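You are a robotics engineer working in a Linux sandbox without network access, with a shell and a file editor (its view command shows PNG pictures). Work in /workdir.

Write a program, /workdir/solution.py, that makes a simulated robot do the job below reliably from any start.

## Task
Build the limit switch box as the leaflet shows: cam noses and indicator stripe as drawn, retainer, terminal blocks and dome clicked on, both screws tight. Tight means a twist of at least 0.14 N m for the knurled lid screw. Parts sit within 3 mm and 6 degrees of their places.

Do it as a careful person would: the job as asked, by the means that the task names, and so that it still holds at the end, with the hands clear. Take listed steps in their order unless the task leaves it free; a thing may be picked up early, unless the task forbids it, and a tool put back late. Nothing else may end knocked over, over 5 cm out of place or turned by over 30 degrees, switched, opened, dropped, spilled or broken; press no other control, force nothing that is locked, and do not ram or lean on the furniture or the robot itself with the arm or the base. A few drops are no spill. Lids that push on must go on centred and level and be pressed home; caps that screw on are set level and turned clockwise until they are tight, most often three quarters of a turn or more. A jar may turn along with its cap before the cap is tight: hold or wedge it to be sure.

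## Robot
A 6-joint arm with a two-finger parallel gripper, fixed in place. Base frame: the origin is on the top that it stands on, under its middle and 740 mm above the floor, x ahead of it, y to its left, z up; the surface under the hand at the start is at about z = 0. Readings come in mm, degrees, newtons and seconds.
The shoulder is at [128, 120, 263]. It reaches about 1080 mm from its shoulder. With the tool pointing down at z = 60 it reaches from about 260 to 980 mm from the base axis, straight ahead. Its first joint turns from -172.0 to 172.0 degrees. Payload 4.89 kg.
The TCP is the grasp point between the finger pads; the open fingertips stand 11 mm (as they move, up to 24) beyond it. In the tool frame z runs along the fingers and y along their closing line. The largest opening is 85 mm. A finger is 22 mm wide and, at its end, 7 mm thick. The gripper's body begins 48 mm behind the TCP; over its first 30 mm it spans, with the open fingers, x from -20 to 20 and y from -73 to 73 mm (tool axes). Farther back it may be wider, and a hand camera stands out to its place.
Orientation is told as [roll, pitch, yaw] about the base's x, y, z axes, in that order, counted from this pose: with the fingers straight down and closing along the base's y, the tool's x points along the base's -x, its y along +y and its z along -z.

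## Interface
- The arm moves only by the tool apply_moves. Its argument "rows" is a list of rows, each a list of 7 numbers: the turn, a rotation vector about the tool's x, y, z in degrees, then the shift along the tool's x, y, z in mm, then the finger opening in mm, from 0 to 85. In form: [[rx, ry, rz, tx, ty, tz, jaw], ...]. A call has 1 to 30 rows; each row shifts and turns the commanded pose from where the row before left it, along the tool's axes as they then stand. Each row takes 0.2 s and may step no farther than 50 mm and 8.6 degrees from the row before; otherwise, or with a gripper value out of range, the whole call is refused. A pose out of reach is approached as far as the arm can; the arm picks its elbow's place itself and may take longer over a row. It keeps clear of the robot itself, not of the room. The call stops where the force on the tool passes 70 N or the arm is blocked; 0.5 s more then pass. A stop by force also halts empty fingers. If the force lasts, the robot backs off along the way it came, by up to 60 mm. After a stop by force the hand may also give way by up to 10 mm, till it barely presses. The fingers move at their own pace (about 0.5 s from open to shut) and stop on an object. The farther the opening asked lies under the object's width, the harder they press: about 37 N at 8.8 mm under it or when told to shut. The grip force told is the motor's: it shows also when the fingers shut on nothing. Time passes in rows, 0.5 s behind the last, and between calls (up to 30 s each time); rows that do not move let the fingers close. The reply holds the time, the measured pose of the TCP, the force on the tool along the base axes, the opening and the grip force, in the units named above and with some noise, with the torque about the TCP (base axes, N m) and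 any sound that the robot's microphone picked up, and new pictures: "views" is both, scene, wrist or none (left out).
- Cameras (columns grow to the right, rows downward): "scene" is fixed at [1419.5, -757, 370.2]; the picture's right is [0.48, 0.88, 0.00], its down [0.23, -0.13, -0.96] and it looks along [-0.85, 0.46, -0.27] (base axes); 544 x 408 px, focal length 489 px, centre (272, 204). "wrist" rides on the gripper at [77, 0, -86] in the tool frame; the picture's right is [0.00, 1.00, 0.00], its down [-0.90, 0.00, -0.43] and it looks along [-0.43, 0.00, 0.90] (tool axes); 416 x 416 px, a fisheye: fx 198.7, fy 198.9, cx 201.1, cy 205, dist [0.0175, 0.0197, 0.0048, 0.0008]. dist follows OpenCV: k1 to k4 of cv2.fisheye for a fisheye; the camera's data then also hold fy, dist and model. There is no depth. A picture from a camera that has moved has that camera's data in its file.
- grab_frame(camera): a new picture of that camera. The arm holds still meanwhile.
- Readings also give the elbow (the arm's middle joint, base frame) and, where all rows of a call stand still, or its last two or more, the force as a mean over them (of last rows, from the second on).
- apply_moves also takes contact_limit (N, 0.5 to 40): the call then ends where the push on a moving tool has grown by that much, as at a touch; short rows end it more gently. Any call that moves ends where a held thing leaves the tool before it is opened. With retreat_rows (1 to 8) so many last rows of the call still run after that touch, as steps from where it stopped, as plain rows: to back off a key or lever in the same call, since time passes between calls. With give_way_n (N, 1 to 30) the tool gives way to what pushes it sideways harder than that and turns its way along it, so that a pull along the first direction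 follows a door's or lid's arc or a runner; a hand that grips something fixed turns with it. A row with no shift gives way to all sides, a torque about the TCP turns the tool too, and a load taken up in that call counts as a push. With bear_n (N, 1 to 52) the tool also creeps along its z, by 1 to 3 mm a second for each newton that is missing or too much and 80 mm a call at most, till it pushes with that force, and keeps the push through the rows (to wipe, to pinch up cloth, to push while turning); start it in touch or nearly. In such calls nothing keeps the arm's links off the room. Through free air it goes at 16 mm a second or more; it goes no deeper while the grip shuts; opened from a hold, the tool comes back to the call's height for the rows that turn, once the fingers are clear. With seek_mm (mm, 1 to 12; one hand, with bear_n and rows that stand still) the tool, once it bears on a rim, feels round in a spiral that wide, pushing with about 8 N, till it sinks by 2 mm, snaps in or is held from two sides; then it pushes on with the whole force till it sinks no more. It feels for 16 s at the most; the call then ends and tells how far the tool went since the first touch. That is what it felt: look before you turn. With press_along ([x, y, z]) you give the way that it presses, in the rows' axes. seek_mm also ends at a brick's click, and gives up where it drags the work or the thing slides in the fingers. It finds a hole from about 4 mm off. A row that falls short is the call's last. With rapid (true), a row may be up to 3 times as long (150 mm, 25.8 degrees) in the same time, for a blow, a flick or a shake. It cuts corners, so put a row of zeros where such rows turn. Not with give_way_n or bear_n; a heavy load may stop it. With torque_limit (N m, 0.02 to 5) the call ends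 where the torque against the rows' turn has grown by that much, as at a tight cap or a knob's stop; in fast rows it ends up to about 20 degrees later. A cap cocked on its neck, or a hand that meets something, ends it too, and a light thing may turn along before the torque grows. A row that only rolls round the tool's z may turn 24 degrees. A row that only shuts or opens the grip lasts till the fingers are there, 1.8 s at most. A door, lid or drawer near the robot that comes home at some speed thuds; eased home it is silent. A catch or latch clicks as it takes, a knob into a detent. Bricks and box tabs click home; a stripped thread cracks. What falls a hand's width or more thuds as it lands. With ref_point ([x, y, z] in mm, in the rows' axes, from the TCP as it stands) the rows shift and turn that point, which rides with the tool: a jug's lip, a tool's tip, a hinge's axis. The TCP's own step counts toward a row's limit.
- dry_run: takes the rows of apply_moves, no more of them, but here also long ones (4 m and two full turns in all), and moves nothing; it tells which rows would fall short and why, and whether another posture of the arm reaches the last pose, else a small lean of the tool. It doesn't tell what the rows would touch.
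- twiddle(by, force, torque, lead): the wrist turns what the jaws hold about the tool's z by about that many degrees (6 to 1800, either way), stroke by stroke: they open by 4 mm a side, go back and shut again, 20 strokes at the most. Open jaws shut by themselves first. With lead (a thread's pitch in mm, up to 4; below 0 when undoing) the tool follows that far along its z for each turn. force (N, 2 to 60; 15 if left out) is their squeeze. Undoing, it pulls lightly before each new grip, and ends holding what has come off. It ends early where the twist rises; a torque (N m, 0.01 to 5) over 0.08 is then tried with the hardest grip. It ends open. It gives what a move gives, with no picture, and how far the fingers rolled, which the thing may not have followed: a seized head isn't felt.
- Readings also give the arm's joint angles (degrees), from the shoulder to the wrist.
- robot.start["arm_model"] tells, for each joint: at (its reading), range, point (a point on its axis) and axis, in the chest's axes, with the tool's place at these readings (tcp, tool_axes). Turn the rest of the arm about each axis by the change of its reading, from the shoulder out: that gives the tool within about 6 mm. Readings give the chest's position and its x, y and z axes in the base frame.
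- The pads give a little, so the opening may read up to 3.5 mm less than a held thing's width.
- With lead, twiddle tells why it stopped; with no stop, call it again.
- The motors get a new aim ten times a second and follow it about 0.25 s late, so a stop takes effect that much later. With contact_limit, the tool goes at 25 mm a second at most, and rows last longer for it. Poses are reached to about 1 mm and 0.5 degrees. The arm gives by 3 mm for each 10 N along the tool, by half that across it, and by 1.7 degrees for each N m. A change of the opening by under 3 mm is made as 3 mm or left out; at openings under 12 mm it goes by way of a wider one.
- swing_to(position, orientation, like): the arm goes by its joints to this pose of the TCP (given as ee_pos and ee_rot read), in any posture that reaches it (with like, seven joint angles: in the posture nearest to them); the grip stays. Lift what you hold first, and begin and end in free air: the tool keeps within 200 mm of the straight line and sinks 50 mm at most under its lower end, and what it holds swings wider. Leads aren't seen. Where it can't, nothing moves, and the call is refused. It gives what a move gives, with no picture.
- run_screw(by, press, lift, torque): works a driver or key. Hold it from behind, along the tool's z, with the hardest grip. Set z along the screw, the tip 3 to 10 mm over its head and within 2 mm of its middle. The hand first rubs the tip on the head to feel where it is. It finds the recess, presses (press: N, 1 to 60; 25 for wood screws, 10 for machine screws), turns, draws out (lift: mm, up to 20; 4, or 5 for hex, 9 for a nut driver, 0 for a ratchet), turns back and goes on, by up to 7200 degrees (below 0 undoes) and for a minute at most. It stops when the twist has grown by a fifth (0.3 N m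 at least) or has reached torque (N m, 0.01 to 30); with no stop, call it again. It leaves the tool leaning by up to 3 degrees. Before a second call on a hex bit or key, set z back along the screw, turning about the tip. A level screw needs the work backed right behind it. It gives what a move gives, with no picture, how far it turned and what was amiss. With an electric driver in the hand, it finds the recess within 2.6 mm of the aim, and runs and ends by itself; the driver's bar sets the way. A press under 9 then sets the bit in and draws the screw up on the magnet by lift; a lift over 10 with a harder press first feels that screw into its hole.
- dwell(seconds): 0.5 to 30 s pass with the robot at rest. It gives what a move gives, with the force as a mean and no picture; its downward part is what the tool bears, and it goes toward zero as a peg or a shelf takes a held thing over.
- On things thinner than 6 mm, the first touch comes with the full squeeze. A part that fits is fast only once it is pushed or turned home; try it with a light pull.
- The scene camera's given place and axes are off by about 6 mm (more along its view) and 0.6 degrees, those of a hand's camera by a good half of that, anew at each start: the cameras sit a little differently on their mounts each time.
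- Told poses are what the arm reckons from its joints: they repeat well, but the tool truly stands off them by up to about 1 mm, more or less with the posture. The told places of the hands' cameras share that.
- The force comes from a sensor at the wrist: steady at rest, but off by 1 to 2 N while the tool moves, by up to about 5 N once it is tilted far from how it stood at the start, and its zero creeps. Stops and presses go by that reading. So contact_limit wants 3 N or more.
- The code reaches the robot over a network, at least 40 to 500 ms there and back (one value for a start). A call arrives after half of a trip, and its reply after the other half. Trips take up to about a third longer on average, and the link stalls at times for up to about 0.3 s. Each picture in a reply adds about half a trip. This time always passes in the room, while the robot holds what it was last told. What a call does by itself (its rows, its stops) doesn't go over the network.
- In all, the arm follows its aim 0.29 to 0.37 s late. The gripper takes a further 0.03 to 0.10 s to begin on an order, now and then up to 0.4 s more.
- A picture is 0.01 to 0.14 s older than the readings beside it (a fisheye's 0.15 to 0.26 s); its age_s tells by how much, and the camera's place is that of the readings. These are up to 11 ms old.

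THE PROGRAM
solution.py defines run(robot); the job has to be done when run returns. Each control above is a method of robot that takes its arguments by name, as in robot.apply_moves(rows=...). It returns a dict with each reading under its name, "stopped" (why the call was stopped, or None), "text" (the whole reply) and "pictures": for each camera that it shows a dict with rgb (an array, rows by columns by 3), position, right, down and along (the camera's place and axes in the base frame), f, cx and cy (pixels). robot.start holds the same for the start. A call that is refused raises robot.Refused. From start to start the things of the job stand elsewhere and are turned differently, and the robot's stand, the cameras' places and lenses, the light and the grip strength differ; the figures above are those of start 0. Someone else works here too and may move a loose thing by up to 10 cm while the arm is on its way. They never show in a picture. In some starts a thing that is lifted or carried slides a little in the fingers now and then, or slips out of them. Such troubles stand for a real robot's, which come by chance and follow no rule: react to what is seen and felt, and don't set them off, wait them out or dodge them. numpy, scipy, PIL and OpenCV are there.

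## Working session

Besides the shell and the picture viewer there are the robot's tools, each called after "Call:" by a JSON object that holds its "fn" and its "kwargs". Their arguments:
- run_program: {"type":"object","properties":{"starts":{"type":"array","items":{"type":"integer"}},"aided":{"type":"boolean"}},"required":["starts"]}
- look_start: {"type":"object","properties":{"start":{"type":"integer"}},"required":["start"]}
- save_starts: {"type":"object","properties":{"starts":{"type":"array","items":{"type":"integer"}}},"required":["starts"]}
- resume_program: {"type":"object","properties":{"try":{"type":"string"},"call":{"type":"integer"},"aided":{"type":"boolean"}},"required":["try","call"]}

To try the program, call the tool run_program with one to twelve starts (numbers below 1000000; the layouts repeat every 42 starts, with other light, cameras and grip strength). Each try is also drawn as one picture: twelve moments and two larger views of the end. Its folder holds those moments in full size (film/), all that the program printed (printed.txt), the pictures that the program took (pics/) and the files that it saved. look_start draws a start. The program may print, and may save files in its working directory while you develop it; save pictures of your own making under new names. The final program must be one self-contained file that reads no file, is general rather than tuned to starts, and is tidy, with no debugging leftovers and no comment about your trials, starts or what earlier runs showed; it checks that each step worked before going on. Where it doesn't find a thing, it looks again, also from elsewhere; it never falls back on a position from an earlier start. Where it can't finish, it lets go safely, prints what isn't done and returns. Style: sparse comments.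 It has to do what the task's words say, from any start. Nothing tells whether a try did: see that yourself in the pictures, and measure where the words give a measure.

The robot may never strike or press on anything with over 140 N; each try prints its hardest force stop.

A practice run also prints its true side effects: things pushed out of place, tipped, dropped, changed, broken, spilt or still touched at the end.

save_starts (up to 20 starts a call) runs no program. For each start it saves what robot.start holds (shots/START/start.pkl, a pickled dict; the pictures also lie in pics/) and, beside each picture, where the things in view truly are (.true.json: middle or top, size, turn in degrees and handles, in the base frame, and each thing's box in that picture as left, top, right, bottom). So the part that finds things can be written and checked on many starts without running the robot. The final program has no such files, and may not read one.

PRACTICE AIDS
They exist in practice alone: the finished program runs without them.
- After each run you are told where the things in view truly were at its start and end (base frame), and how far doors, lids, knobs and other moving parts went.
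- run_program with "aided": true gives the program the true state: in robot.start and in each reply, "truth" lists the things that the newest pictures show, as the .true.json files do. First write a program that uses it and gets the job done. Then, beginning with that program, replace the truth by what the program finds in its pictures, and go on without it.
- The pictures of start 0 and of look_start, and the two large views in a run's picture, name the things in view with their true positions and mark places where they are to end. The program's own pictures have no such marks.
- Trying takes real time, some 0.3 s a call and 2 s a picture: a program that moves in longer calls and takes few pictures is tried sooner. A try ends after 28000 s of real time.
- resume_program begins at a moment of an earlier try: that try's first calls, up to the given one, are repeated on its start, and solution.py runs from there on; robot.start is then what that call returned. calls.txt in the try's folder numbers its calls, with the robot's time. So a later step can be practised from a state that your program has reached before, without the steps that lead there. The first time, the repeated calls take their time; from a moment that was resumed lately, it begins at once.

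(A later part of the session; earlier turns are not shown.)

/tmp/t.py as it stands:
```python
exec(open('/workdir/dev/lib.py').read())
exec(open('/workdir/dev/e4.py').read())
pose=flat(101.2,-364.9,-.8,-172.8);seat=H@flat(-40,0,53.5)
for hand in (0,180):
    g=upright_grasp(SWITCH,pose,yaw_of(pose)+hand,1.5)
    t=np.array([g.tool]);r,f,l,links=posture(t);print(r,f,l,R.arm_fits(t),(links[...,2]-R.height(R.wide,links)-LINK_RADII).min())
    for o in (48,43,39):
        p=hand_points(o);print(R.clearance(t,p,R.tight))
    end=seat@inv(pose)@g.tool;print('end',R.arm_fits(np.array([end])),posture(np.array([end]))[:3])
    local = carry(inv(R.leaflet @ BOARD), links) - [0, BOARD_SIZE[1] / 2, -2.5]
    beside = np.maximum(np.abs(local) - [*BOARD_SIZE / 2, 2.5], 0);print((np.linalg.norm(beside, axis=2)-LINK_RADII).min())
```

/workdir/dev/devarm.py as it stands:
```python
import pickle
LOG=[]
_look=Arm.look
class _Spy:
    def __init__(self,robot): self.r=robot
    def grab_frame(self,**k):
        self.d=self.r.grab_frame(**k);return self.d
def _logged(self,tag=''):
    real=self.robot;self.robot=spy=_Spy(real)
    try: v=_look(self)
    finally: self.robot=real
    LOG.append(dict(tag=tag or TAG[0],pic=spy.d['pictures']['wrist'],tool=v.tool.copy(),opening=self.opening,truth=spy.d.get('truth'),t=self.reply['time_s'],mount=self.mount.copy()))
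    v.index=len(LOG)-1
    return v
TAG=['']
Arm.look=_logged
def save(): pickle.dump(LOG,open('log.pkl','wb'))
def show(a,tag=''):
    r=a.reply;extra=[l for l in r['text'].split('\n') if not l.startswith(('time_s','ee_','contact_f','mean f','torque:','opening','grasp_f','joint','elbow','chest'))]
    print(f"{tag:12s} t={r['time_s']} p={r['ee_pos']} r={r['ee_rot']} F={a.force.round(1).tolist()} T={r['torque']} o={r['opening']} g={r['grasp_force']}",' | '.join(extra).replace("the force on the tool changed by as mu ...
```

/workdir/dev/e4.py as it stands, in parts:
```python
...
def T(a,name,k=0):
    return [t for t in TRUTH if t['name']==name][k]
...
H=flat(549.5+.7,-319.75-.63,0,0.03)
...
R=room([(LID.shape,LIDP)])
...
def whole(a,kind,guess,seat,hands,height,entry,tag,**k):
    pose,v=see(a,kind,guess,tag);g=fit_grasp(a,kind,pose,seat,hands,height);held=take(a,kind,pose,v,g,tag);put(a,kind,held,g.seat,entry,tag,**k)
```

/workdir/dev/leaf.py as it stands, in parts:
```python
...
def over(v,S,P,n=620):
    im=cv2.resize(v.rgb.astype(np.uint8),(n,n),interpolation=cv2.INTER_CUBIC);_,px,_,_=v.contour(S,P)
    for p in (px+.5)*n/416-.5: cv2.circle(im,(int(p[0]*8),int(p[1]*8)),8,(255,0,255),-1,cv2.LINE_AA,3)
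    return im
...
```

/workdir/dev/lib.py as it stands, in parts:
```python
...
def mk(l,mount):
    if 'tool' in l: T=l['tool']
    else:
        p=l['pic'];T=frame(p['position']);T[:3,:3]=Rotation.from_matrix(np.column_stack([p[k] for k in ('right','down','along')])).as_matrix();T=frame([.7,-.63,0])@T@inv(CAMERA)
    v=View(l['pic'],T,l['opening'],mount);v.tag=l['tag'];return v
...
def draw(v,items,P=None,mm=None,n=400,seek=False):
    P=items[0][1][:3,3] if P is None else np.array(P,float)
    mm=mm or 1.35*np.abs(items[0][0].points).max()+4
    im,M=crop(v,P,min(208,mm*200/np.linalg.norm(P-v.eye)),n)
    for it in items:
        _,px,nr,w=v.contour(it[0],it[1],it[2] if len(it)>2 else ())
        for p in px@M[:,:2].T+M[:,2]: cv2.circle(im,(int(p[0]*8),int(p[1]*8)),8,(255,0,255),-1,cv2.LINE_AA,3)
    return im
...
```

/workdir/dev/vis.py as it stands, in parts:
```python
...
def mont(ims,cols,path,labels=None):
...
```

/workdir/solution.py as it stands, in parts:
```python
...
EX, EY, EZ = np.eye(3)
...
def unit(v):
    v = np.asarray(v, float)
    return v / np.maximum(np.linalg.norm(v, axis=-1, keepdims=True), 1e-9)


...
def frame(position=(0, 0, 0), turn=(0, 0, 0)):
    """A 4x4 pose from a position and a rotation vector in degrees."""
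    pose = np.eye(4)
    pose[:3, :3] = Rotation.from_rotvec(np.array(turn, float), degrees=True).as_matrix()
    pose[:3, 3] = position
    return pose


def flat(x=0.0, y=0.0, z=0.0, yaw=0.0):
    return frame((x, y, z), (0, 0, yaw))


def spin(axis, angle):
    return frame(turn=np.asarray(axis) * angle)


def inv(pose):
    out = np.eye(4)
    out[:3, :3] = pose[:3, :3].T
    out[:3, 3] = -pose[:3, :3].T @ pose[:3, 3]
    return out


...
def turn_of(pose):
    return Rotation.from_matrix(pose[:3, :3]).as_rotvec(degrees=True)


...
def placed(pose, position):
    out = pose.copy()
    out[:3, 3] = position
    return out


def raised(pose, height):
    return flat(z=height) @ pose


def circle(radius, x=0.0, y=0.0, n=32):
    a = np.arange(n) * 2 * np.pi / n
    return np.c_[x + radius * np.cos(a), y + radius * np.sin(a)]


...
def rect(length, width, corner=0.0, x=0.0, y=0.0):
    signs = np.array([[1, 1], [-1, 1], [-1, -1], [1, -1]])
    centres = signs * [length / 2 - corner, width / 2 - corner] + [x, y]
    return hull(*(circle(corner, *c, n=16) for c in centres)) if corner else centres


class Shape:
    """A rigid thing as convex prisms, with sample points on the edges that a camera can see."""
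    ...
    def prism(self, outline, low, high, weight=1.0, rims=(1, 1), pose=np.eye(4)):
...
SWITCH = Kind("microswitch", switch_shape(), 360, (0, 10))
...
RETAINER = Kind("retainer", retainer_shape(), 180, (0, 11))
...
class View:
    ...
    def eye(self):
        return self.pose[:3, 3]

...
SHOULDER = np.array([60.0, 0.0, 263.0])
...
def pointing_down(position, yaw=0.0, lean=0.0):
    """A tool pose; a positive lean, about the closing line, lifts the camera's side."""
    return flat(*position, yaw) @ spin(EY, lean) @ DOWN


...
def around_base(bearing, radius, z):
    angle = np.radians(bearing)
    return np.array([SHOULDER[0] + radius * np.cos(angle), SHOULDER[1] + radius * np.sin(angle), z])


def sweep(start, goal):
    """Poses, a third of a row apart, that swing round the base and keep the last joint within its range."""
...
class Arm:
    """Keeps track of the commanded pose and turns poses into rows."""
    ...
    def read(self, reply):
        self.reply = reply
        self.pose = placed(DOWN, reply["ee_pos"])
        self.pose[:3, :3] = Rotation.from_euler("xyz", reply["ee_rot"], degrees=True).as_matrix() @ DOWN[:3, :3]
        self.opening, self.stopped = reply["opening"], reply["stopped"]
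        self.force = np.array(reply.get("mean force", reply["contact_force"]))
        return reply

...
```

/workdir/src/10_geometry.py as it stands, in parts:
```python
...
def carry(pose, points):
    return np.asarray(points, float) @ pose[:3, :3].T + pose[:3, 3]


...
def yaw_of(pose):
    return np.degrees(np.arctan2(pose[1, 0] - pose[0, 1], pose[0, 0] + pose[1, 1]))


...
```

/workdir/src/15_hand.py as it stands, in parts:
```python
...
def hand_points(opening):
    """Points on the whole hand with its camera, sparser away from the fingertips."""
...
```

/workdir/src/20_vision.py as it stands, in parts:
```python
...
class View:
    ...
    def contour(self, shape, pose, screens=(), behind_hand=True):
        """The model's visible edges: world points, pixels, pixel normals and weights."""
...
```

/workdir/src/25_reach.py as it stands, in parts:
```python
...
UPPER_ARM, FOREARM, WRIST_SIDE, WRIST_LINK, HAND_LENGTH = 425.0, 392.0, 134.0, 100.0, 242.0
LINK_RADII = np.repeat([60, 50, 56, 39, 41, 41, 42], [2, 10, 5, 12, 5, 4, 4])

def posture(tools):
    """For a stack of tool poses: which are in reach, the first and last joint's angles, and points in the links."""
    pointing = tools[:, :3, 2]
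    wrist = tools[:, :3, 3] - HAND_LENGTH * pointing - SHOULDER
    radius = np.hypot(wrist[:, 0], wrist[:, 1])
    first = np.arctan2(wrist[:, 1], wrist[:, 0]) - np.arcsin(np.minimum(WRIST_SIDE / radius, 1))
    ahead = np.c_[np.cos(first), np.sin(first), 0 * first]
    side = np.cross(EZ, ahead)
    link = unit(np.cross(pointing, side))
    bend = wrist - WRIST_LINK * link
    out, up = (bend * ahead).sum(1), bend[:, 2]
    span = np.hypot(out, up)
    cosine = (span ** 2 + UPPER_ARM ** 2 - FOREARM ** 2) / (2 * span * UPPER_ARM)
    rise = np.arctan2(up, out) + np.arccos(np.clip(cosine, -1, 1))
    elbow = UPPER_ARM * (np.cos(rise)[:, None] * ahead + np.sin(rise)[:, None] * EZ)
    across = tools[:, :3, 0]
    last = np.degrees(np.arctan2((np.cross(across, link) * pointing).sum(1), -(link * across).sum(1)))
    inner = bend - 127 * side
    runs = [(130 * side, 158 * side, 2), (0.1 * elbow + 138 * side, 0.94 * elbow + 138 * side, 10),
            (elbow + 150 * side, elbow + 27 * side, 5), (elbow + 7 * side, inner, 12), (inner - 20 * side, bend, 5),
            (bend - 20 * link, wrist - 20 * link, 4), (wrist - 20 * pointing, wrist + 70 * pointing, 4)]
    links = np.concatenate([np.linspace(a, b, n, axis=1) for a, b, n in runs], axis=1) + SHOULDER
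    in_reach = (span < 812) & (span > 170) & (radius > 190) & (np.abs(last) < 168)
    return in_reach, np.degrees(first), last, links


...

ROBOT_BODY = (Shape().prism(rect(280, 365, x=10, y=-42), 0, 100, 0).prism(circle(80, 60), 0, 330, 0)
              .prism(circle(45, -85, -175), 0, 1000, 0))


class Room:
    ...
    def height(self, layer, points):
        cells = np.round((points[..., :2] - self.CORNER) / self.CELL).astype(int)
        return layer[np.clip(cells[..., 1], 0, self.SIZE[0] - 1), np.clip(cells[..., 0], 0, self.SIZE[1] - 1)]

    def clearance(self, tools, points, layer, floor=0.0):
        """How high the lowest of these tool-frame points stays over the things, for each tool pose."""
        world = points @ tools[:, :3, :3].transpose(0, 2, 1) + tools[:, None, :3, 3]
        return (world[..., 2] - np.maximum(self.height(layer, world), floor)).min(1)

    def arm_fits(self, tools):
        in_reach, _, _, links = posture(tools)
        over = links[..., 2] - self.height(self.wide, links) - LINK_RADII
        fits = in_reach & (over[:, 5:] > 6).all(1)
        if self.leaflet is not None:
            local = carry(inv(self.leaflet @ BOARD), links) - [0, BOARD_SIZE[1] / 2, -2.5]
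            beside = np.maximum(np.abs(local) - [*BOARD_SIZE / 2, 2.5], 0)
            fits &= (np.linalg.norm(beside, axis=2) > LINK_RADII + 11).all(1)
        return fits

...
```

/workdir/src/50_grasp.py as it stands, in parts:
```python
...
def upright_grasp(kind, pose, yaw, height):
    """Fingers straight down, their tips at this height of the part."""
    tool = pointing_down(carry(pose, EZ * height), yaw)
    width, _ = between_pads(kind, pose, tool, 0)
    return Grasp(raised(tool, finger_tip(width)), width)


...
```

```bash
cd /workdir; python3 - <<'E'
import re
p='src/25_reach.py';s=open(p).read()
s=s.replace('''ROBOT_BODY = (Shape().prism(rect(280, 365, x=10, y=-42), 0, 100, 0).prism(circle(80, 60), 0, 330, 0)
              .prism(circle(45, -85, -175), 0, 1000, 0))
''','''MAST, MAST_RADIUS = np.array([-85.0, -175.0]), 32.0
ROBOT_BODY = Shape().prism(rect(280, 365, x=10, y=-42), 0, 100, 0).prism(circle(80, 60), 0, 330, 0)
''')
s=s.replace('''        fits = in_reach & (over[:, 5:] > 6).all(1)
''','''        fits = in_reach & (over[:, 5:] > 6).all(1)
        fits &= (np.linalg.norm(links[..., :2] - MAST, axis=2) > LINK_RADII + MAST_RADIUS).all(1)
''')
open(p,'w').write(s)
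E
cat > dev/e4a.py <<'E'
def run(robot):
  try:
    a=Arm(robot);a.mount[:]=frame([4.25,4.0,2.7],[-.15,-.15,.14])@frame(turn=[0,.04,-.04])
    for kind,(x,y,yaw),z,tag,press in ((SWITCH,(98,-365,-173),53.5,'sw2',8),(RETAINER,(187,-265,36),63.5,'ret',(10,20,30,40))):
        G=[flat(x,y,-.7,yaw+d)@flat(-2.7*(kind is SWITCH)) for d in (0,180)]
        whole(a,kind,G,H@flat(-40,0,z),(0,180),1.5,68-z,tag,press=press)
  finally: save()
E
python3 /tmp/t.py; cat src/*.py dev/devarm.py dev/e4.py dev/e4a.py > solution.py
```

```text
[ True] [-104.96] [67.84] [ True] 101.0
[2.62]
[1.83]
[1.28]
end [ True] (array([ True]), array([-49.47]), array([-49.5]))
64.43323191164403
[ True] [-104.96] [-112.16] [ True] 101.0
[2.62]
[1.83]
[1.28]
end [ True] (array([ True]), array([-49.47]), array([130.5]))
64.43323191164406
```

Call:
{"fn": "resume_program", "kwargs": {"try": "011_start6", "call": 133}}

```text
start 6: the program crashed; ended at 275 s after 23 calls; force stops 0; side effects: none; picture: runs/012_start6/film.png
truly, at the start (base frame, mm): shaft bush middle [868.0, -92.0, 9.0], turned 165.0 degrees; cam shaft middle [715.0, -205.0, 51.0], turned 0.0 degrees; red cam middle [705.0, -422.0, 5.0], turned -99.0 degrees; cam spacer middle [641.0, -145.0, 5.0], turned 9.0 degrees; green cam middle [728.0, -369.0, 5.0], turned -161.0 degrees; microswitch middle [98.0, -365.0, 5.0], turned -173.0 degrees; microswitch middle [324.0, -511.0, 5.0], turned 128.0 degrees; switch insulator middle [636.0, -542.0, 4.0], turned 41.0 degrees; switch box lid middle [343.0, -321.0, 30.0], turned -25.0 degrees; indicator drum middle [915.0, -131.0, 8.0], turned 1.0 degrees; switch retainer middle [187.0, -265.0, 6.0], turned 36.0 degrees; grey terminal block middle [782.0,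 -406.0, 8.0], turned 6.0 degrees; blue terminal block middle [685.0, -307.0, 8.0], turned 110.0 degrees; yellow terminal block middle [932.0, -302.0, 8.0], turned -114.0 degrees; knurled lid screw middle [827.0, -260.0, 6.0], turned 3.0 degrees; knurled lid screw middle [579.0, -153.0, 6.0], turned -50.0 degrees
truly, at the end (base frame, mm): cam shaft middle [550.0, -320.0, 58.0], turned -1.0 degrees; red cam middle [548.0, -320.0, 41.0], turned 0.0 degrees; green cam middle [550.0, -323.0, 59.0], turned -1.0 degrees; microswitch middle [513.0, -320.0, 58.0], turned -1.0 degrees; microswitch middle [513.0, -320.0, 40.0], turned 0.0 degrees; switch insulator middle [510.0, -320.0, 49.0], turned 0.0 degrees; switch box lid middle [343.0, -321.0, 30.0], turned -25.0 degrees; indicator drum middle [915.0, -131.0, 8.0], turned 1.0 degrees; switch retainer middle [187.0, -265.0, 6.0], turned 36.0 degrees; grey terminal block middle [782.0, -406.0, 8.0], turned 6.0 degrees; blue terminal block middle [685.0, -307.0, 8.0], turned 110.0 degrees; yellow terminal block middle [932.0, -302.0, 8.0], turned -114.0 degrees; knurled lid screw middle [827.0, -260.0, 6.0], turned 3.0 degrees; knurled lid screw middle [579.0, -153.0, 6.0], turned -50.0 degrees; clear dome middle [499.0, -433.0, 13.0], turned 7.0 degrees
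see sw2 [ 101.3 -364.9   -0.7] -173.2 0.59
  pre [ 0.07 -0.01 -0.33] 0.2 0.7
closed 33.9  t=248.9 p=[102.1, -364.4, 23.5] r=[-0.1, -0.4, 6.9] F=[-0.4, 0.0, 0.2] T=[-0.02, -0.07, 0.02] o=34.0 g=39.5 
  held sw2_lifted [ 0.73 -0.22 24.57] d [-0.21  0.14  0.01] [-0.  -0.  -0.2] 0.56
  held sw2_hover [ 0.71 -0.12 24.58] d [-0.02  0.1   0.01] [-0. -0. -0.] 0.56
  err [ 0.15 -0.74 18.01]
down 13.4    t=260.2 p=[509.7, -321.4, 91.5] r=[-0.2, -0.5, 179.8] F=[-1.1, 0.4, 1.1] T=[-0.03, -0.18, 0.01] o=34.0 g=39.6 stopped in row 4: touch
seek -1.6    t=264.4 p=[509.1, -320.5, 76.5] r=[-0.3, -0.4, 179.3] F=[-1.2, 2.2, 6.6] T=[-0.05, -0.09, 0.01] o=34.0 g=39.5 the tool went since the first touch: [-0.5, 0.9, -15.0] | stopped in row 3: it sank and bears again, or is held from two sides; the commanded pose is now the measured one
bear -1.6    t=266.6 p=[509.1, -320.5, 76.5] r=[-0.2, -0.4, 179.4] F=[-2.2, 1.6, 7.6] T=[0.02, -0.12, 0.04] o=34.0 g=39.0 
eased -1.6   t=268.3 p=[509.1, -320.5, 76.5] r=[-0.3, -0.4, 179.3] F=[-1.1, 0.4, 2.4] T=[-0.02, -0.11, 0.01] o=34.0 g=39.7 
open         t=269.8 p=[509.1, -320.5, 76.5] r=[-0.3, -0.4, 179.3] F=[-0.9, -0.0, 0.3] T=[0.0, -0.1, 0.0] o=40.3 g=0.0 
  up err [-0.1  0.1 -0.2]
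see ret [ 186.4 -265.3   -0.9] 35.8 0.82
Traceback (most recent call last):
  File "solution.py", line 1055, in run
    whole(a,kind,G,H@flat(-40,0,z),(0,180),1.5,68-z,tag,press=press)
    ~~~~~^^^^^^^^^^^^^^^^^^^^^^^^^^^^^^^^^^^^^^^^^^^^^^^^^^^^^^^^^^^
  File "solution.py", line 1049, in whole
    pose,v=see(a,kind,guess,tag);g=fit_grasp(a,kind,pose,seat,hands,height);held=take(a,kind,pose,v,g,tag);put(a,kind,held,g.seat,entry,tag,**k)
                                                                                 ~~~~^^^^^^^^^^^^^^^^^^^^^
  File "solution.py", line 1019, in take
    a.jaw=float(g.opening);go(a,raised(g.tool,40));v2=a.look(tag+'_pre')
                ^^^^^^^^^
AttributeError: 'NoneType' object has no attribute 'opening'
```

```bash
cd /workdir; cat > /tmp/t.py <<'E'
exec(open('/workdir/dev/lib.py').read())
exec(open('/workdir/dev/e4.py').read())
pose=flat(186.4,-265.3,-.9,35.8);seat=H@flat(-40,0,63.5)
for hand in (0,180):
    g=upright_grasp(RETAINER,pose,yaw_of(pose)+hand,1.5)
    t=np.array([g.tool]);r,f,l,links=posture(t);print(r,f,l,R.arm_fits(t),(links[...,2]-R.height(R.wide,links)-LINK_RADII).min())
    for o in (48,43,39):
        p=hand_points(o);w=carry(g.tool,p);c=w[:,2]-R.height(R.tight,w);print(R.clearance(t,p,R.tight),w[c.argmin()],p[c.argmin()])
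E
python3 /tmp/t.py; tail -5 runs/012_start6/calls.txt
```

```text
[False] [-91.65] [-127.45] [False] 101.0
[-47.04] [ 147.34 -223.11   54.96] [  7.    57.06 -31.07]
[-47.71] [ 148.6  -224.86   54.29] [  7.    54.91 -30.4 ]
[-48.72] [ 149.72 -226.41   53.28] [  7.    52.99 -29.39]
[False] [-91.65] [52.55] [False] 101.0
[-54.48] [ 145.71 -226.83   47.52] [-10.5  -55.   -23.63]
[-55.27] [ 152.85 -224.77   46.73] [ -3.5  -52.5  -22.84]
[-45.17] [ 151.83 -223.36   56.83] [ -3.5  -54.24 -32.94]
152 269.8 s apply_moves
153 271.5 s apply_moves
154 271.6 s grab_frame
155 275.1 s apply_moves
156 275.2 s grab_frame
```

View /workdir/runs/012_start6/film.png

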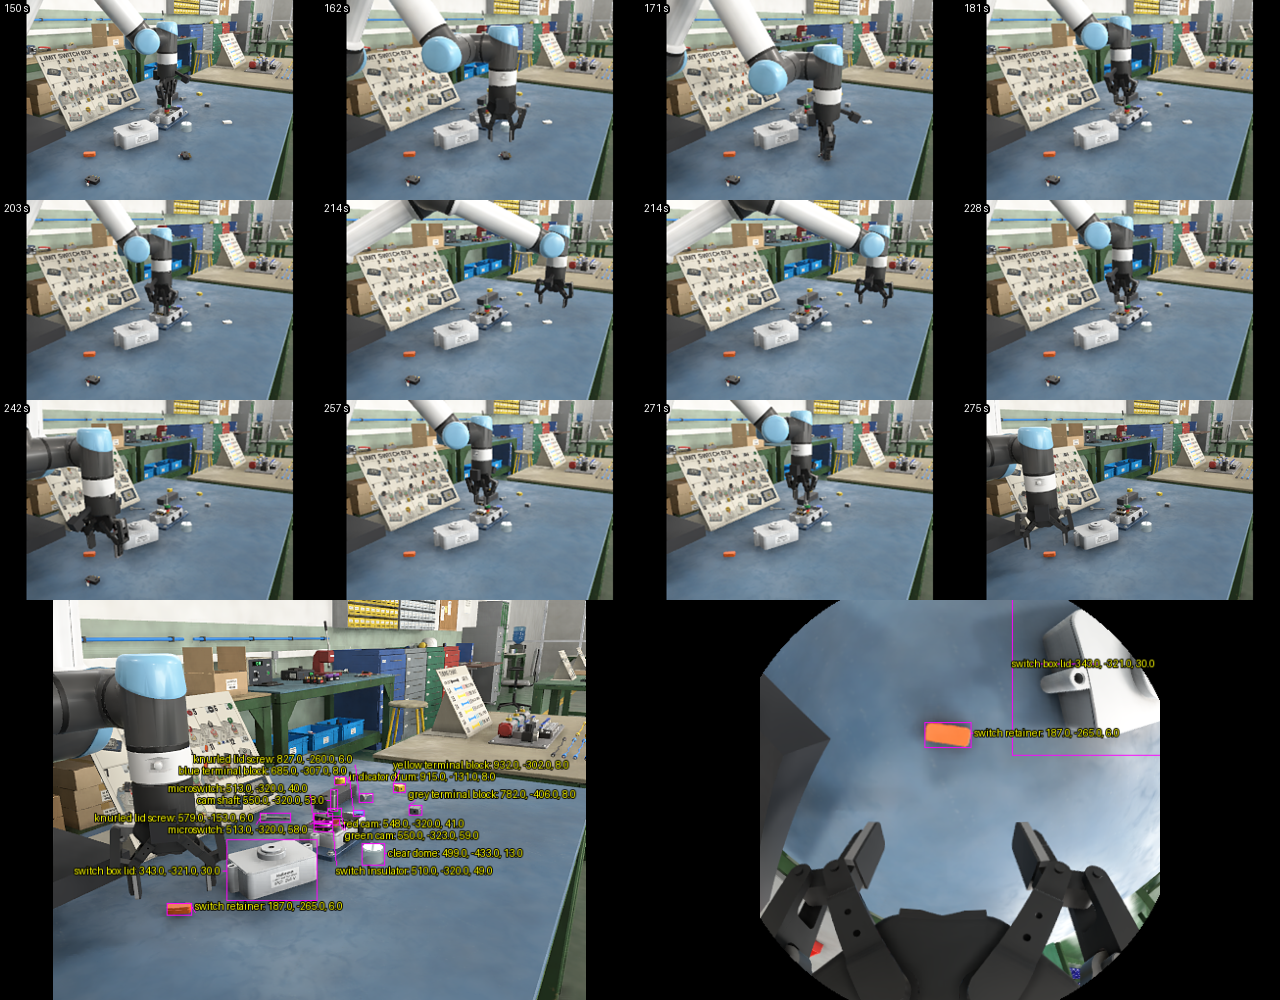

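```bash
cd /workdir; cat > dev/e5.py <<'E'
def dry(a,*path):
    rows=[];at=a.aim
    for g in path:
        d=inv(at)@g;rows.append([*map(float,turn_of(d)),*map(float,d[:3,3]),40.]);at=g
    try: return a.robot.dry_run(rows=rows)
    except a.robot.Refused as e: return {'text':'REFUSED '+str(e)}
def run(robot):
    a=Arm(robot)
    for x,y,yaw in ((186,-265,36),(186,-265,216),(240,-150,-40),(300,0,0),(280,0,0),(260,0,0),(240,0,0),(200,-100,0)):
        g=pointing_down((x,y,25),yaw);r=dry(a,pointing_down((x+150,y,150),yaw),raised(g,100),g)
        print(x,y,yaw,posture(np.array([g]))[:3],{k:v for k,v in r.items() if k!='pictures'})
E
cat src/*.py dev/devarm.py dev/e5.py > solution.py
```

```text
(no output)
```

Call:
{"fn": "resume_program", "kwargs": {"try": "012_start6", "call": 154}}

```text
start 6: the program ran to its end; ended at 272 s after 8 calls; force stops 0; side effects: none; picture: runs/013_start6/film.png
truly, at the start (base frame, mm): shaft bush middle [868.0, -92.0, 9.0], turned 165.0 degrees; cam shaft middle [715.0, -205.0, 51.0], turned 0.0 degrees; red cam middle [705.0, -422.0, 5.0], turned -99.0 degrees; cam spacer middle [641.0, -145.0, 5.0], turned 9.0 degrees; green cam middle [728.0, -369.0, 5.0], turned -161.0 degrees; microswitch middle [98.0, -365.0, 5.0], turned -173.0 degrees; microswitch middle [324.0, -511.0, 5.0], turned 128.0 degrees; switch insulator middle [636.0, -542.0, 4.0], turned 41.0 degrees; switch box lid middle [343.0, -321.0, 30.0], turned -25.0 degrees; indicator drum middle [915.0, -131.0, 8.0], turned 1.0 degrees; switch retainer middle [187.0, -265.0, 6.0], turned 36.0 degrees; grey terminal block middle [782.0, -406.0, 8.0], turned 6.0 degrees; blue terminal block middle [685.0, -307.0, 8.0], turned 110.0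 degrees; yellow terminal block middle [932.0, -302.0, 8.0], turned -114.0 degrees; knurled lid screw middle [827.0, -260.0, 6.0], turned 3.0 degrees; knurled lid screw middle [579.0, -153.0, 6.0], turned -50.0 degrees
truly, at the end (base frame, mm): cam shaft middle [550.0, -320.0, 58.0], turned -1.0 degrees; red cam middle [548.0, -320.0, 41.0], turned 0.0 degrees; cam spacer middle [551.0, -321.0, 50.0], turned 9.0 degrees; green cam middle [550.0, -323.0, 59.0], turned -1.0 degrees; microswitch middle [513.0, -320.0, 58.0], turned -1.0 degrees; microswitch middle [513.0, -320.0, 40.0], turned 0.0 degrees; switch insulator middle [510.0, -320.0, 49.0], turned 0.0 degrees; switch box lid middle [343.0, -321.0, 30.0], turned -25.0 degrees; switch retainer middle [187.0, -265.0, 6.0], turned 36.0 degrees; grey terminal block middle [782.0, -406.0, 8.0], turned 6.0 degrees; blue terminal block middle [685.0, -307.0, 8.0], turned 110.0 degrees; yellow terminal block middle [932.0, -302.0, 8.0], turned -114.0 degrees; knurled lid screw middle [827.0, -260.0, 6.0], turned 3.0 degrees; knurled lid screw middle [579.0, -153.0, 6.0], turned -50.0 degrees; clear dome middle [499.0, -433.0, 13.0], turned 7.0 degrees; limit switch box leaflet middle [484.0, 12.0, 133.0], turned -1.0 degrees
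hort by 254.0 mm and 140.0 degrees; another posture of the arm reaches the last pose)', 'would fall short': 'row 1, 2, 3 (row 1: joint 6 at its end (1 is at the shoulder); short by 254.0 mm and 140.0 degrees; another posture of the arm reaches the last pose)'}
280 0 0 (array([False]), array([-37.52379876]), array([-37.52379876])) {'stopped': None, 'text': 'would fall short: row 1, 2, 3 (row 1: joint 6 at its end (1 is at the shoulder); short by 257.0 mm and 139.0 degrees; another posture of the arm reaches the last pose)', 'would fall short': 'row 1, 2, 3 (row 1: joint 6 at its end (1 is at the shoulder); short by 257.0 mm and 139.0 degrees; another posture of the arm reaches the last pose)'}
260 0 0 (array([False]), array([-42.0670648]), array([-42.0670648])) {'stopped': None, 'text': 'would fall short: row 1, 2, 3 (row 1: joint 6 at its end (1 is at the shoulder); short by 260.0 mm and 139.0 degrees; no clear posture reaches the last pose from here; it does with the tool turned by [-15.0, 0.0, 0.0] degrees about the base axes)', 'would fall short': 'row 1, 2, 3 (row 1: joint 6 at its end (1 is at the shoulder); short by 260.0 mm and 139.0 degrees; no clear posture reaches the last pose from here; it does with the tool turned by [-15.0, 0.0, 0.0] degrees about the base axes)'}
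240 0 0 (array([False]), array([-48.11140308]), array([-48.11140308])) {'stopped': None, 'text': 'would fall short: row 1, 2, 3 (row 1: joint 6 at its end (1 is at the shoulder); short by 264.0 mm and 138.0 degrees; no clear posture reaches the last pose from here; it does with the tool turned by [-11.0, 11.0, 0.0] degrees about the base axes)', 'would fall short': 'row 1, 2, 3 (row 1: joint 6 at its end (1 is at the shoulder); short by 264.0 mm and 138.0 degrees; no clear posture reaches the last pose from here; it does with the tool turned by [-11.0, 11.0, 0.0] degrees about the base axes)'}
200 -100 0 (array([False]), array([-86.69391911]), array([-86.69391911])) {'stopped': None, 'text': 'would fall short: row 1, 2, 3 (row 1: joint 6 at its end (1 is at the shoulder); short by 207.0 mm and 135.0 degrees; no clear posture reaches the last pose from here; it does with the tool turned by [0.0, 15.0, 0.0] degrees about the base axes)', 'would fall short': 'row 1, 2, 3 (row 1: joint 6 at its end (1 is at the shoulder); short by 207.0 mm and 135.0 degrees; no clear posture reaches the last pose from here; it does with the tool turned by [0.0, 15.0, 0.0] degrees about the base axes)'}
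```

```bash
cd /workdir; cat > dev/e5.py <<'E'
import pickle
def dry(a,*path):
    rows=[];at=a.aim
    for g in path:
        d=inv(at)@g;rows.append([*map(float,turn_of(d)),*map(float,d[:3,3]),40.]);at=g
    try: return a.robot.dry_run(rows=rows)['text']
    except a.robot.Refused as e: return 'REFUSED '+str(e)
def tool_at(b,r,z,lean,yaw):
    p=around_base(b,r,z);side=np.cross(EZ,unit((p-SHOULDER)*[1,1,0]))
    return placed(spin(side,lean)@pointing_down((0,0,0),b+yaw),p)
def run(robot):
    a=Arm(robot);out=[]
    for b in (-90,-65,-40,0,35):
      for lean in (0,15,30,45):
        for yaw in (0,-110,70):
          for z in (25,120):
            if z==120 and (lean or yaw): continue
            radii=np.arange(380,125,-10.)
            P=[tool_at(b,r,z,lean,yaw) for r in radii];s=sweep(a.aim,raised(P[0],100));n=len(s)
            path=[s[n//3],s[2*n//3],s[-1],*P];t=dry(a,*path);out.append((b,lean,yaw,z,path,t))
    pickle.dump(out,open('dry.pkl','wb'))
E
cat src/*.py dev/devarm.py dev/e5.py > solution.py
```

```text
(no output)
```

Call:
{"fn": "run_program", "kwargs": {"starts": [6]}}

```text
start 6: the program ran to its end; ended at 5 s after 65 calls; force stops 0; side effects: none; picture: runs/014_start6/film.png
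truly, at the start (base frame, mm): shaft bush middle [868.0, -92.0, 9.0], turned 165.0 degrees; cam shaft middle [715.0, -205.0, 51.0], turned 0.0 degrees; red cam middle [705.0, -422.0, 5.0], turned -99.0 degrees; cam spacer middle [641.0, -145.0, 5.0], turned 9.0 degrees; green cam middle [728.0, -369.0, 5.0], turned -161.0 degrees; microswitch middle [98.0, -365.0, 5.0], turned -173.0 degrees; microswitch middle [324.0, -511.0, 5.0], turned 128.0 degrees; switch insulator middle [636.0, -542.0, 4.0], turned 41.0 degrees; switch box lid middle [343.0, -321.0, 30.0], turned -25.0 degrees; indicator drum middle [915.0, -131.0, 8.0], turned 1.0 degrees; switch retainer middle [187.0, -265.0, 6.0], turned 36.0 degrees; grey terminal block middle [782.0, -406.0, 8.0], turned 6.0 degrees; blue terminal block middle [685.0, -307.0, 8.0], turned 110.0 degrees; yellow terminal block middle [932.0, -302.0, 8.0], turned -114.0 degrees; knurled lid screw middle [827.0, -260.0, 6.0], turned 3.0 degrees; knurled lid screw middle [579.0, -153.0, 6.0], turned -50.0 degrees
truly, at the end (base frame, mm): shaft bush middle [868.0, -92.0, 9.0], turned 165.0 degrees; cam shaft middle [715.0, -205.0, 51.0], turned 0.0 degrees; red cam middle [705.0, -422.0, 5.0], turned -99.0 degrees; cam spacer middle [641.0, -145.0, 5.0], turned 9.0 degrees; green cam middle [728.0, -369.0, 5.0], turned -161.0 degrees; microswitch middle [98.0, -365.0, 5.0], turned -173.0 degrees; microswitch middle [324.0, -511.0, 5.0], turned 128.0 degrees; switch insulator middle [636.0, -542.0, 4.0], turned 41.0 degrees; switch box lid middle [343.0, -321.0, 30.0], turned -25.0 degrees; indicator drum middle [915.0, -131.0, 8.0], turned 1.0 degrees; switch retainer middle [187.0, -265.0, 6.0], turned 36.0 degrees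; grey terminal block middle [782.0, -406.0, 8.0], turned 6.0 degrees; blue terminal block middle [685.0, -307.0, 8.0], turned 110.0 degrees; yellow terminal block middle [932.0, -302.0, 8.0], turned -114.0 degrees; knurled lid screw middle [827.0, -260.0, 6.0], turned 3.0 degrees; knurled lid screw middle [579.0, -153.0, 6.0], turned -50.0 degrees
```

```bash
cd /workdir; cat > /tmp/t.py <<'E'
exec(open('/workdir/dev/lib.py').read())
import re
for b,lean,yaw,z,path,t in pickle.load(open('runs/014_start6/dry.pkl','rb')):
    m=re.search(r'\(row (\d+): ([^;]*)',t)
    if not m: print(b,lean,yaw,z,'ok',t[:60]);continue
    i=int(m.group(1))-1;T=path[i];ok,f,l,links=posture(np.array([T]))
    bend=links[0,-9];span=np.linalg.norm(bend-SHOULDER);w=T[:3,3]-242*T[:3,2]
    print(b,lean,yaw,z,'row',i,'r',round(np.linalg.norm((T[:3,3]-SHOULDER)[:2])),'wr',round(np.linalg.norm((w-SHOULDER)[:2])),'span',round(span),'q1',f.round(),'q7',l.round(),T[:2,3].round(),m.group(2)[:60])
E
python3 /tmp/t.py
```

```text
-90 0 0 25 row 2 r 380 wr 380 span 307 q1 [-111.] q7 [-21.] [  60. -380.] the arm would meet the robot's body
-90 0 0 120 row 2 r 380 wr 380 span 351 q1 [-111.] q7 [-21.] [  60. -380.] the arm would meet the robot's body
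-90 0 -110 25 row 2 r 380 wr 380 span 307 q1 [-111.] q7 [89.] [  60. -380.] the arm would meet the robot's body
-90 0 70 25 row 2 r 380 wr 380 span 307 q1 [-111.] q7 [-91.] [  60. -380.] the arm would meet the robot's body
-90 15 0 25 row 7 r 340 wr 403 span 314 q1 [-109.] q7 [-19.] [  60. -340.] the arm would meet the robot's body
-90 15 -110 25 row 7 r 340 wr 403 span 314 q1 [-109.] q7 [91.] [  60. -340.] the arm would meet the robot's body
-90 15 70 25 row 7 r 340 wr 403 span 314 q1 [-109.] q7 [-89.] [  60. -340.] the arm would meet the robot's body
-90 30 0 25 row 12 r 290 wr 411 span 330 q1 [-109.] q7 [-17.] [  60. -290.] the arm would meet the robot's body
-90 30 -110 25 row 12 r 290 wr 411 span 330 q1 [-109.] q7 [93.] [  60. -290.] the arm would meet the robot's body
-90 30 70 25 row 12 r 290 wr 411 span 330 q1 [-109.] q7 [-87.] [  60. -290.] the arm would meet the robot's body
-90 45 0 25 row 17 r 240 wr 411 span 343 q1 [-109.] q7 [-14.] [  60. -240.] the arm would meet the robot's body
-90 45 -110 25 row 17 r 240 wr 411 span 343 q1 [-109.] q7 [96.] [  60. -240.] the arm would meet the robot's body
-90 45 70 25 row 17 r 240 wr 411 span 343 q1 [-109.] q7 [-84.] [  60. -240.] the arm would meet the robot's body
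-65 0 0 25 row 13 r 280 wr 280 span 198 q1 [-94.] q7 [-29.] [ 178. -254.] the arm would meet the robot's body
-65 0 0 120 row 16 r 250 wr 250 span 200 q1 [-97.] q7 [-32.] [ 166. -227.] the arm would meet the robot's body
-65 0 -110 25 row 13 r 280 wr 280 span 198 q1 [-94.] q7 [81.] [ 178. -254.] the arm would meet the robot's body
-65 0 70 25 row 13 r 280 wr 280 span 198 q1 [-94.] q7 [-99.] [ 178. -254.] the arm would meet the robot's body
-65 15 0 25 row 18 r 230 wr 293 span 212 q1 [-92.] q7 [-26.] [ 157. -208.] the arm would meet the robot's body
-65 15 -110 25 row 17 r 240 wr 303 span 221 q1 [-91.] q7 [84.] [ 161. -218.] the arm would meet the robot's body
-65 15 70 25 row 17 r 240 wr 303 span 221 q1 [-91.] q7 [-96.] [ 161. -218.] the arm would meet the robot's body
-65 30 0 25 row 20 r 210 wr 331 span 253 q1 [-89.] q7 [-21.] [ 149. -190.] the arm would meet the robot's body
-65 30 -110 25 row 18 r 230 wr 351 span 272 q1 [-87.] q7 [90.] [ 157. -208.] the arm would meet the robot's body
-65 30 70 25 row 18 r 230 wr 351 span 272 q1 [-87.] q7 [-90.] [ 157. -208.] the arm would meet the robot's body
-65 45 0 25 row 21 r 200 wr 371 span 304 q1 [-86.] q7 [-15.] [ 145. -181.] the arm would meet the robot's body
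-65 45 -110 25 row 19 r 220 wr 391 span 324 q1 [-85.] q7 [96.] [ 153. -199.] the arm would meet the robot's body
-65 45 70 25 row 19 r 220 wr 391 span 324 q1 [-85.] q7 [-84.] [ 153. -199.] the arm would meet the robot's body
-40 0 0 25 row 13 r 280 wr 280 span 198 q1 [-69.] q7 [-29.] [ 274. -180.] the arm would meet the robot's body
-40 0 0 120 row 16 r 250 wr 250 span 200 q1 [-72.] q7 [-32.] [ 252. -161.] the arm would meet the robot's body
-40 0 -110 25 row 13 r 280 wr 280 span 198 q1 [-69.] q7 [81.] [ 274. -180.] the arm would meet the robot's body
-40 0 70 25 row 13 r 280 wr 280 span 198 q1 [-69.] q7 [-99.] [ 274. -180.] the arm would meet the robot's body
-40 15 0 25 row 20 r 210 wr 273 span 195 q1 [-69.] q7 [-29.] [ 221. -135.] the arm would meet the robot's body
-40 15 -110 25 row 20 r 210 wr 273 span 195 q1 [-69.] q7 [81.] [ 221. -135.] the arm would meet the robot's body
-40 15 70 25 row 20 r 210 wr 273 span 195 q1 [-69.] q7 [-99.] [ 221. -135.] the arm would meet the robot's body
-40 30 0 25 row 25 r 160 wr 281 span 208 q1 [-68.] q7 [-25.] [ 183. -103.] the arm would meet the robot's body
-40 30 -110 25 row 26 r 150 wr 271 span 199 q1 [-70.] q7 [84.] [175. -96.] the arm would meet the robot's body
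-40 30 70 25 row 26 r 150 wr 271 span 199 q1 [-70.] q7 [-96.] [175. -96.] the arm would meet the robot's body
-40 45 0 25 row 26 r 150 wr 321 span 256 q1 [-65.] q7 [-18.] [175. -96.] the arm would meet the robot's body
-40 45 -110 25 row 28 r 130 wr 301 span 237 q1 [-66.] q7 [91.] [160. -84.] the arm would meet the robot's body
-40 45 70 25 row 27 r 140 wr 311 span 246 q1 [-66.] q7 [-89.] [167. -90.] the arm would meet the robot's body
0 0 0 25 row 13 r 280 wr 280 span 198 q1 [-29.] q7 [-29.] [340.   0.] the arm would meet the robot's body
0 0 0 120 row 16 r 250 wr 250 span 200 q1 [-32.] q7 [-32.] [310.   0.] the arm would meet the robot's body
0 0 -110 25 row 13 r 280 wr 280 span 198 q1 [-29.] q7 [81.] [340.   0.] the arm would meet the robot's body
0 0 70 25 row 13 r 280 wr 280 span 198 q1 [-29.] q7 [-99.] [340.   0.] the arm would meet the robot's body
0 15 0 25 row 20 r 210 wr 273 span 195 q1 [-29.] q7 [-29.] [270.   0.] the arm would meet the robot's body
0 15 -110 25 row 20 r 210 wr 273 span 195 q1 [-29.] q7 [81.] [270.   0.] the arm would meet the robot's body
0 15 70 25 row 20 r 210 wr 273 span 195 q1 [-29.] q7 [-99.] [270.   0.] the arm would meet the robot's body
0 30 0 25 row 26 r 150 wr 271 span 199 q1 [-30.] q7 [-26.] [210.   0.] the arm would meet the robot's body
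0 30 -110 25 row 26 r 150 wr 271 span 199 q1 [-30.] q7 [84.] [210.   0.] the arm would meet the robot's body
0 30 70 25 row 26 r 150 wr 271 span 199 q1 [-30.] q7 [-96.] [210.   0.] the arm would meet the robot's body
0 45 0 25 ok every row is in reach
0 45 -110 25 ok every row is in reach
0 45 70 25 ok every row is in reach
35 0 0 25 row 13 r 280 wr 280 span 198 q1 [6.] q7 [-29.] [289. 161.] the arm would meet the robot's body
35 0 0 120 row 16 r 250 wr 250 span 200 q1 [3.] q7 [-32.] [265. 143.] the arm would meet the robot's body
35 0 -110 25 row 13 r 280 wr 280 span 198 q1 [6.] q7 [81.] [289. 161.] the arm would meet the robot's body
35 0 70 25 row 13 r 280 wr 280 span 198 q1 [6.] q7 [-99.] [289. 161.] the arm would meet the robot's body
35 15 0 25 row 20 r 210 wr 273 span 195 q1 [6.] q7 [-29.] [232. 120.] the arm would meet the robot's body
35 15 -110 25 row 20 r 210 wr 273 span 195 q1 [6.] q7 [81.] [232. 120.] the arm would meet the robot's body
35 15 70 25 row 20 r 210 wr 273 span 195 q1 [6.] q7 [-99.] [232. 120.] the arm would meet the robot's body
35 30 0 25 row 26 r 150 wr 271 span 199 q1 [5.] q7 [-26.] [183.  86.] the arm would meet the robot's body
35 30 -110 25 row 24 r 170 wr 291 span 217 q1 [8.] q7 [86.] [199.  98.] the arm would meet the robot's body
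35 30 70 25 row 24 r 170 wr 291 span 217 q1 [8.] q7 [-94.] [199.  98.] the arm would meet the robot's body
35 45 0 25 ok every row is in reach
35 45 -110 25 row 26 r 150 wr 321 span 256 q1 [10.] q7 [92.] [183.  86.] the arm would meet the robot's body
35 45 70 25 row 26 r 150 wr 321 span 256 q1 [10.] q7 [-88.] [183.  86.] the arm would meet the robot's body
```

```bash
cd /workdir; python3 - <<'E'
p='src/25_reach.py';s=open(p).read()
s=s.replace('''MAST, MAST_RADIUS = np.array([-85.0, -175.0]), 32.0
''','')
s=s.replace('''        fits &= (np.linalg.norm(links[..., :2] - MAST, axis=2) > LINK_RADII + MAST_RADIUS).all(1)
''','')
s=s.replace("(span < 812) & (span > 170) & (radius > 190) & (np.abs(last) < 168)","(span < 812) & (span > 157) & (radius > 190) & (np.abs(last) < 168) & (np.degrees(first) > MAST_BEARING)")
s=s.replace("LINK_RADII = ","MAST_BEARING = -107.0\nLINK_RADII = ")
open(p,'w').write(s)
E
cat > /tmp/t.py <<'E'
exec(open('/workdir/dev/lib.py').read())
L=pickle.load(open('runs/012_start6/log.pkl','rb'));v=mk(L[-1],L[-1]['mount'])
P=Shape(6.).prism(rect(270,355,x=10,y=-42.5),70,100)
im=draw(v,[(P,np.eye(4))],P=(145,-220,85),mm=150,n=700);mont([im],1,'v/a.png')
E
python3 /tmp/t.py
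cat > dev/e4a.py <<'E'
def run(robot):
  try:
    a=Arm(robot);a.mount[:]=frame([4.25,4.0,2.7],[-.15,-.15,.14])@frame(turn=[0,.04,-.04])
    for kind,(x,y,yaw),z,tag,press in ((RETAINER,(187,-265,36),63.5,'ret',(10,20,30,40)),):
        G=[flat(x,y,-.7,yaw+d)@flat(-2.7*(kind is SWITCH)) for d in (0,180)]
        whole(a,kind,G,H@flat(-40,0,z),(0,90,180,270),1.5,68-z,tag,press=press)
  finally: save()
E
cat src/*.py dev/devarm.py dev/e4.py dev/e4a.py > solution.py
```

```text
(no output)
```

View /workdir/v/a.png

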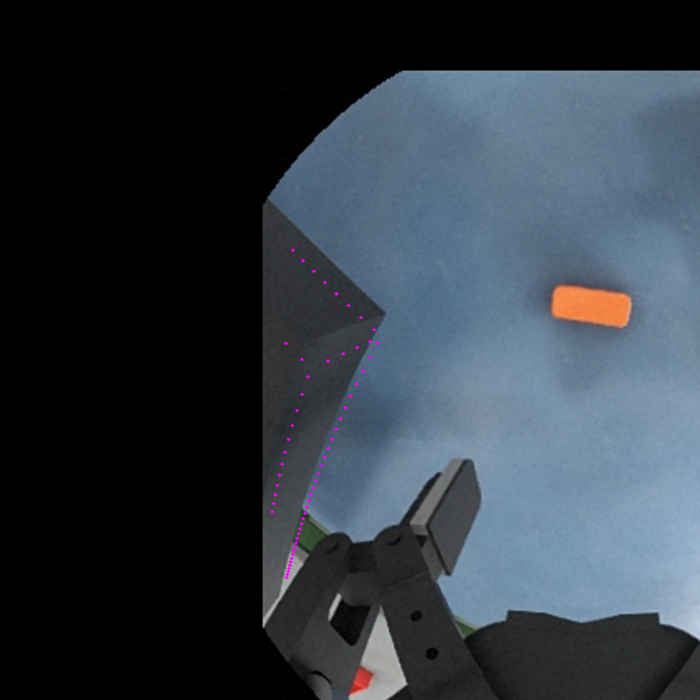

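Call:
{"fn": "resume_program", "kwargs": {"try": "012_start6", "call": 154}}

```text
start 6: the program crashed; ended at 275 s after 2 calls; force stops 0; side effects: none; picture: runs/015_start6/film.png
truly, at the start (base frame, mm): shaft bush middle [868.0, -92.0, 9.0], turned 165.0 degrees; cam shaft middle [715.0, -205.0, 51.0], turned 0.0 degrees; red cam middle [705.0, -422.0, 5.0], turned -99.0 degrees; cam spacer middle [641.0, -145.0, 5.0], turned 9.0 degrees; green cam middle [728.0, -369.0, 5.0], turned -161.0 degrees; microswitch middle [98.0, -365.0, 5.0], turned -173.0 degrees; microswitch middle [324.0, -511.0, 5.0], turned 128.0 degrees; switch insulator middle [636.0, -542.0, 4.0], turned 41.0 degrees; switch box lid middle [343.0, -321.0, 30.0], turned -25.0 degrees; indicator drum middle [915.0, -131.0, 8.0], turned 1.0 degrees; switch retainer middle [187.0, -265.0, 6.0], turned 36.0 degrees; grey terminal block middle [782.0, -406.0, 8.0], turned 6.0 degrees; blue terminal block middle [685.0, -307.0, 8.0], turned 110.0 degrees; yellow terminal block middle [932.0, -302.0, 8.0], turned -114.0 degrees; knurled lid screw middle [827.0, -260.0, 6.0], turned 3.0 degrees; knurled lid screw middle [579.0, -153.0, 6.0], turned -50.0 degrees
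truly, at the end (base frame, mm): cam shaft middle [550.0, -320.0, 58.0], turned -1.0 degrees; red cam middle [548.0, -320.0, 41.0], turned 0.0 degrees; green cam middle [550.0, -323.0, 59.0], turned -1.0 degrees; microswitch middle [513.0, -320.0, 58.0], turned -1.0 degrees; microswitch middle [513.0, -320.0, 40.0], turned 0.0 degrees; switch insulator middle [510.0, -320.0, 49.0], turned 0.0 degrees; switch box lid middle [343.0, -321.0, 30.0], turned -25.0 degrees; indicator drum middle [915.0, -131.0, 8.0], turned 1.0 degrees; switch retainer middle [187.0, -265.0, 6.0], turned 36.0 degrees; grey terminal block middle [782.0, -406.0, 8.0], turned 6.0 degrees; blue terminal block middle [685.0, -307.0, 8.0], turned 110.0 degrees; yellow terminal block middle [932.0, -302.0, 8.0], turned -114.0 degrees; knurled lid screw middle [827.0, -260.0, 6.0], turned 3.0 degrees; knurled lid screw middle [579.0, -153.0, 6.0], turned -50.0 degrees; clear dome middle [499.0, -433.0, 13.0], turned 7.0 degrees
see ret [ 186.5 -265.2   -0.9] 35.7 0.82
Traceback (most recent call last):
  File "solution.py", line 1054, in run
    whole(a,kind,G,H@flat(-40,0,z),(0,90,180,270),1.5,68-z,tag,press=press)
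    ~~~~~^^^^^^^^^^^^^^^^^^^^^^^^^^^^^^^^^^^^^^^^^^^^^^^^^^^^^^^^^^^^^^^^^^
  File "solution.py", line 1048, in whole
    pose,v=see(a,kind,guess,tag);g=fit_grasp(a,kind,pose,seat,hands,height);held=take(a,kind,pose,v,g,tag);put(a,kind,held,g.seat,entry,tag,**k)
                                                                                 ~~~~^^^^^^^^^^^^^^^^^^^^^
  File "solution.py", line 1018, in take
    a.jaw=float(g.opening);go(a,raised(g.tool,40));v2=a.look(tag+'_pre')
                ^^^^^^^^^
AttributeError: 'NoneType' object has no attribute 'opening'
```

```bash
cd /workdir; cat > /tmp/t.py <<'E'
exec(open('/workdir/dev/lib.py').read())
L=pickle.load(open('runs/012_start6/log.pkl','rb'));V=[mk(l,l['mount']) for l in L]
L2=pickle.load(open('runs/011_start6/log.pkl','rb'));V+=[mk(l,l['mount']) for l in L2]
P=Shape(6.).prism(rect(290,355,x=10,y=-42.5),70,100)
V=[v for v in V if len(v.contour(P,np.eye(4))[0])>15];print([v.tag for v in V])
ims=[]
for v in V[:6]:
    im=cv2.resize(np.clip((v.rgb/255)**.6*255,0,255).astype(np.uint8),None,fx=1.5,fy=1.5);_,px,_,_=v.contour(P,np.eye(4))
    for p in px*1.5: cv2.circle(im,(int(p[0]),int(p[1])),1,(255,0,255),-1)
    ims.append(im)
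mont(ims,3,'v/a.jpg',[v.tag for v in V])
E
python3 /tmp/t.py
```

```text
['sw2_pre', 'ret']
```

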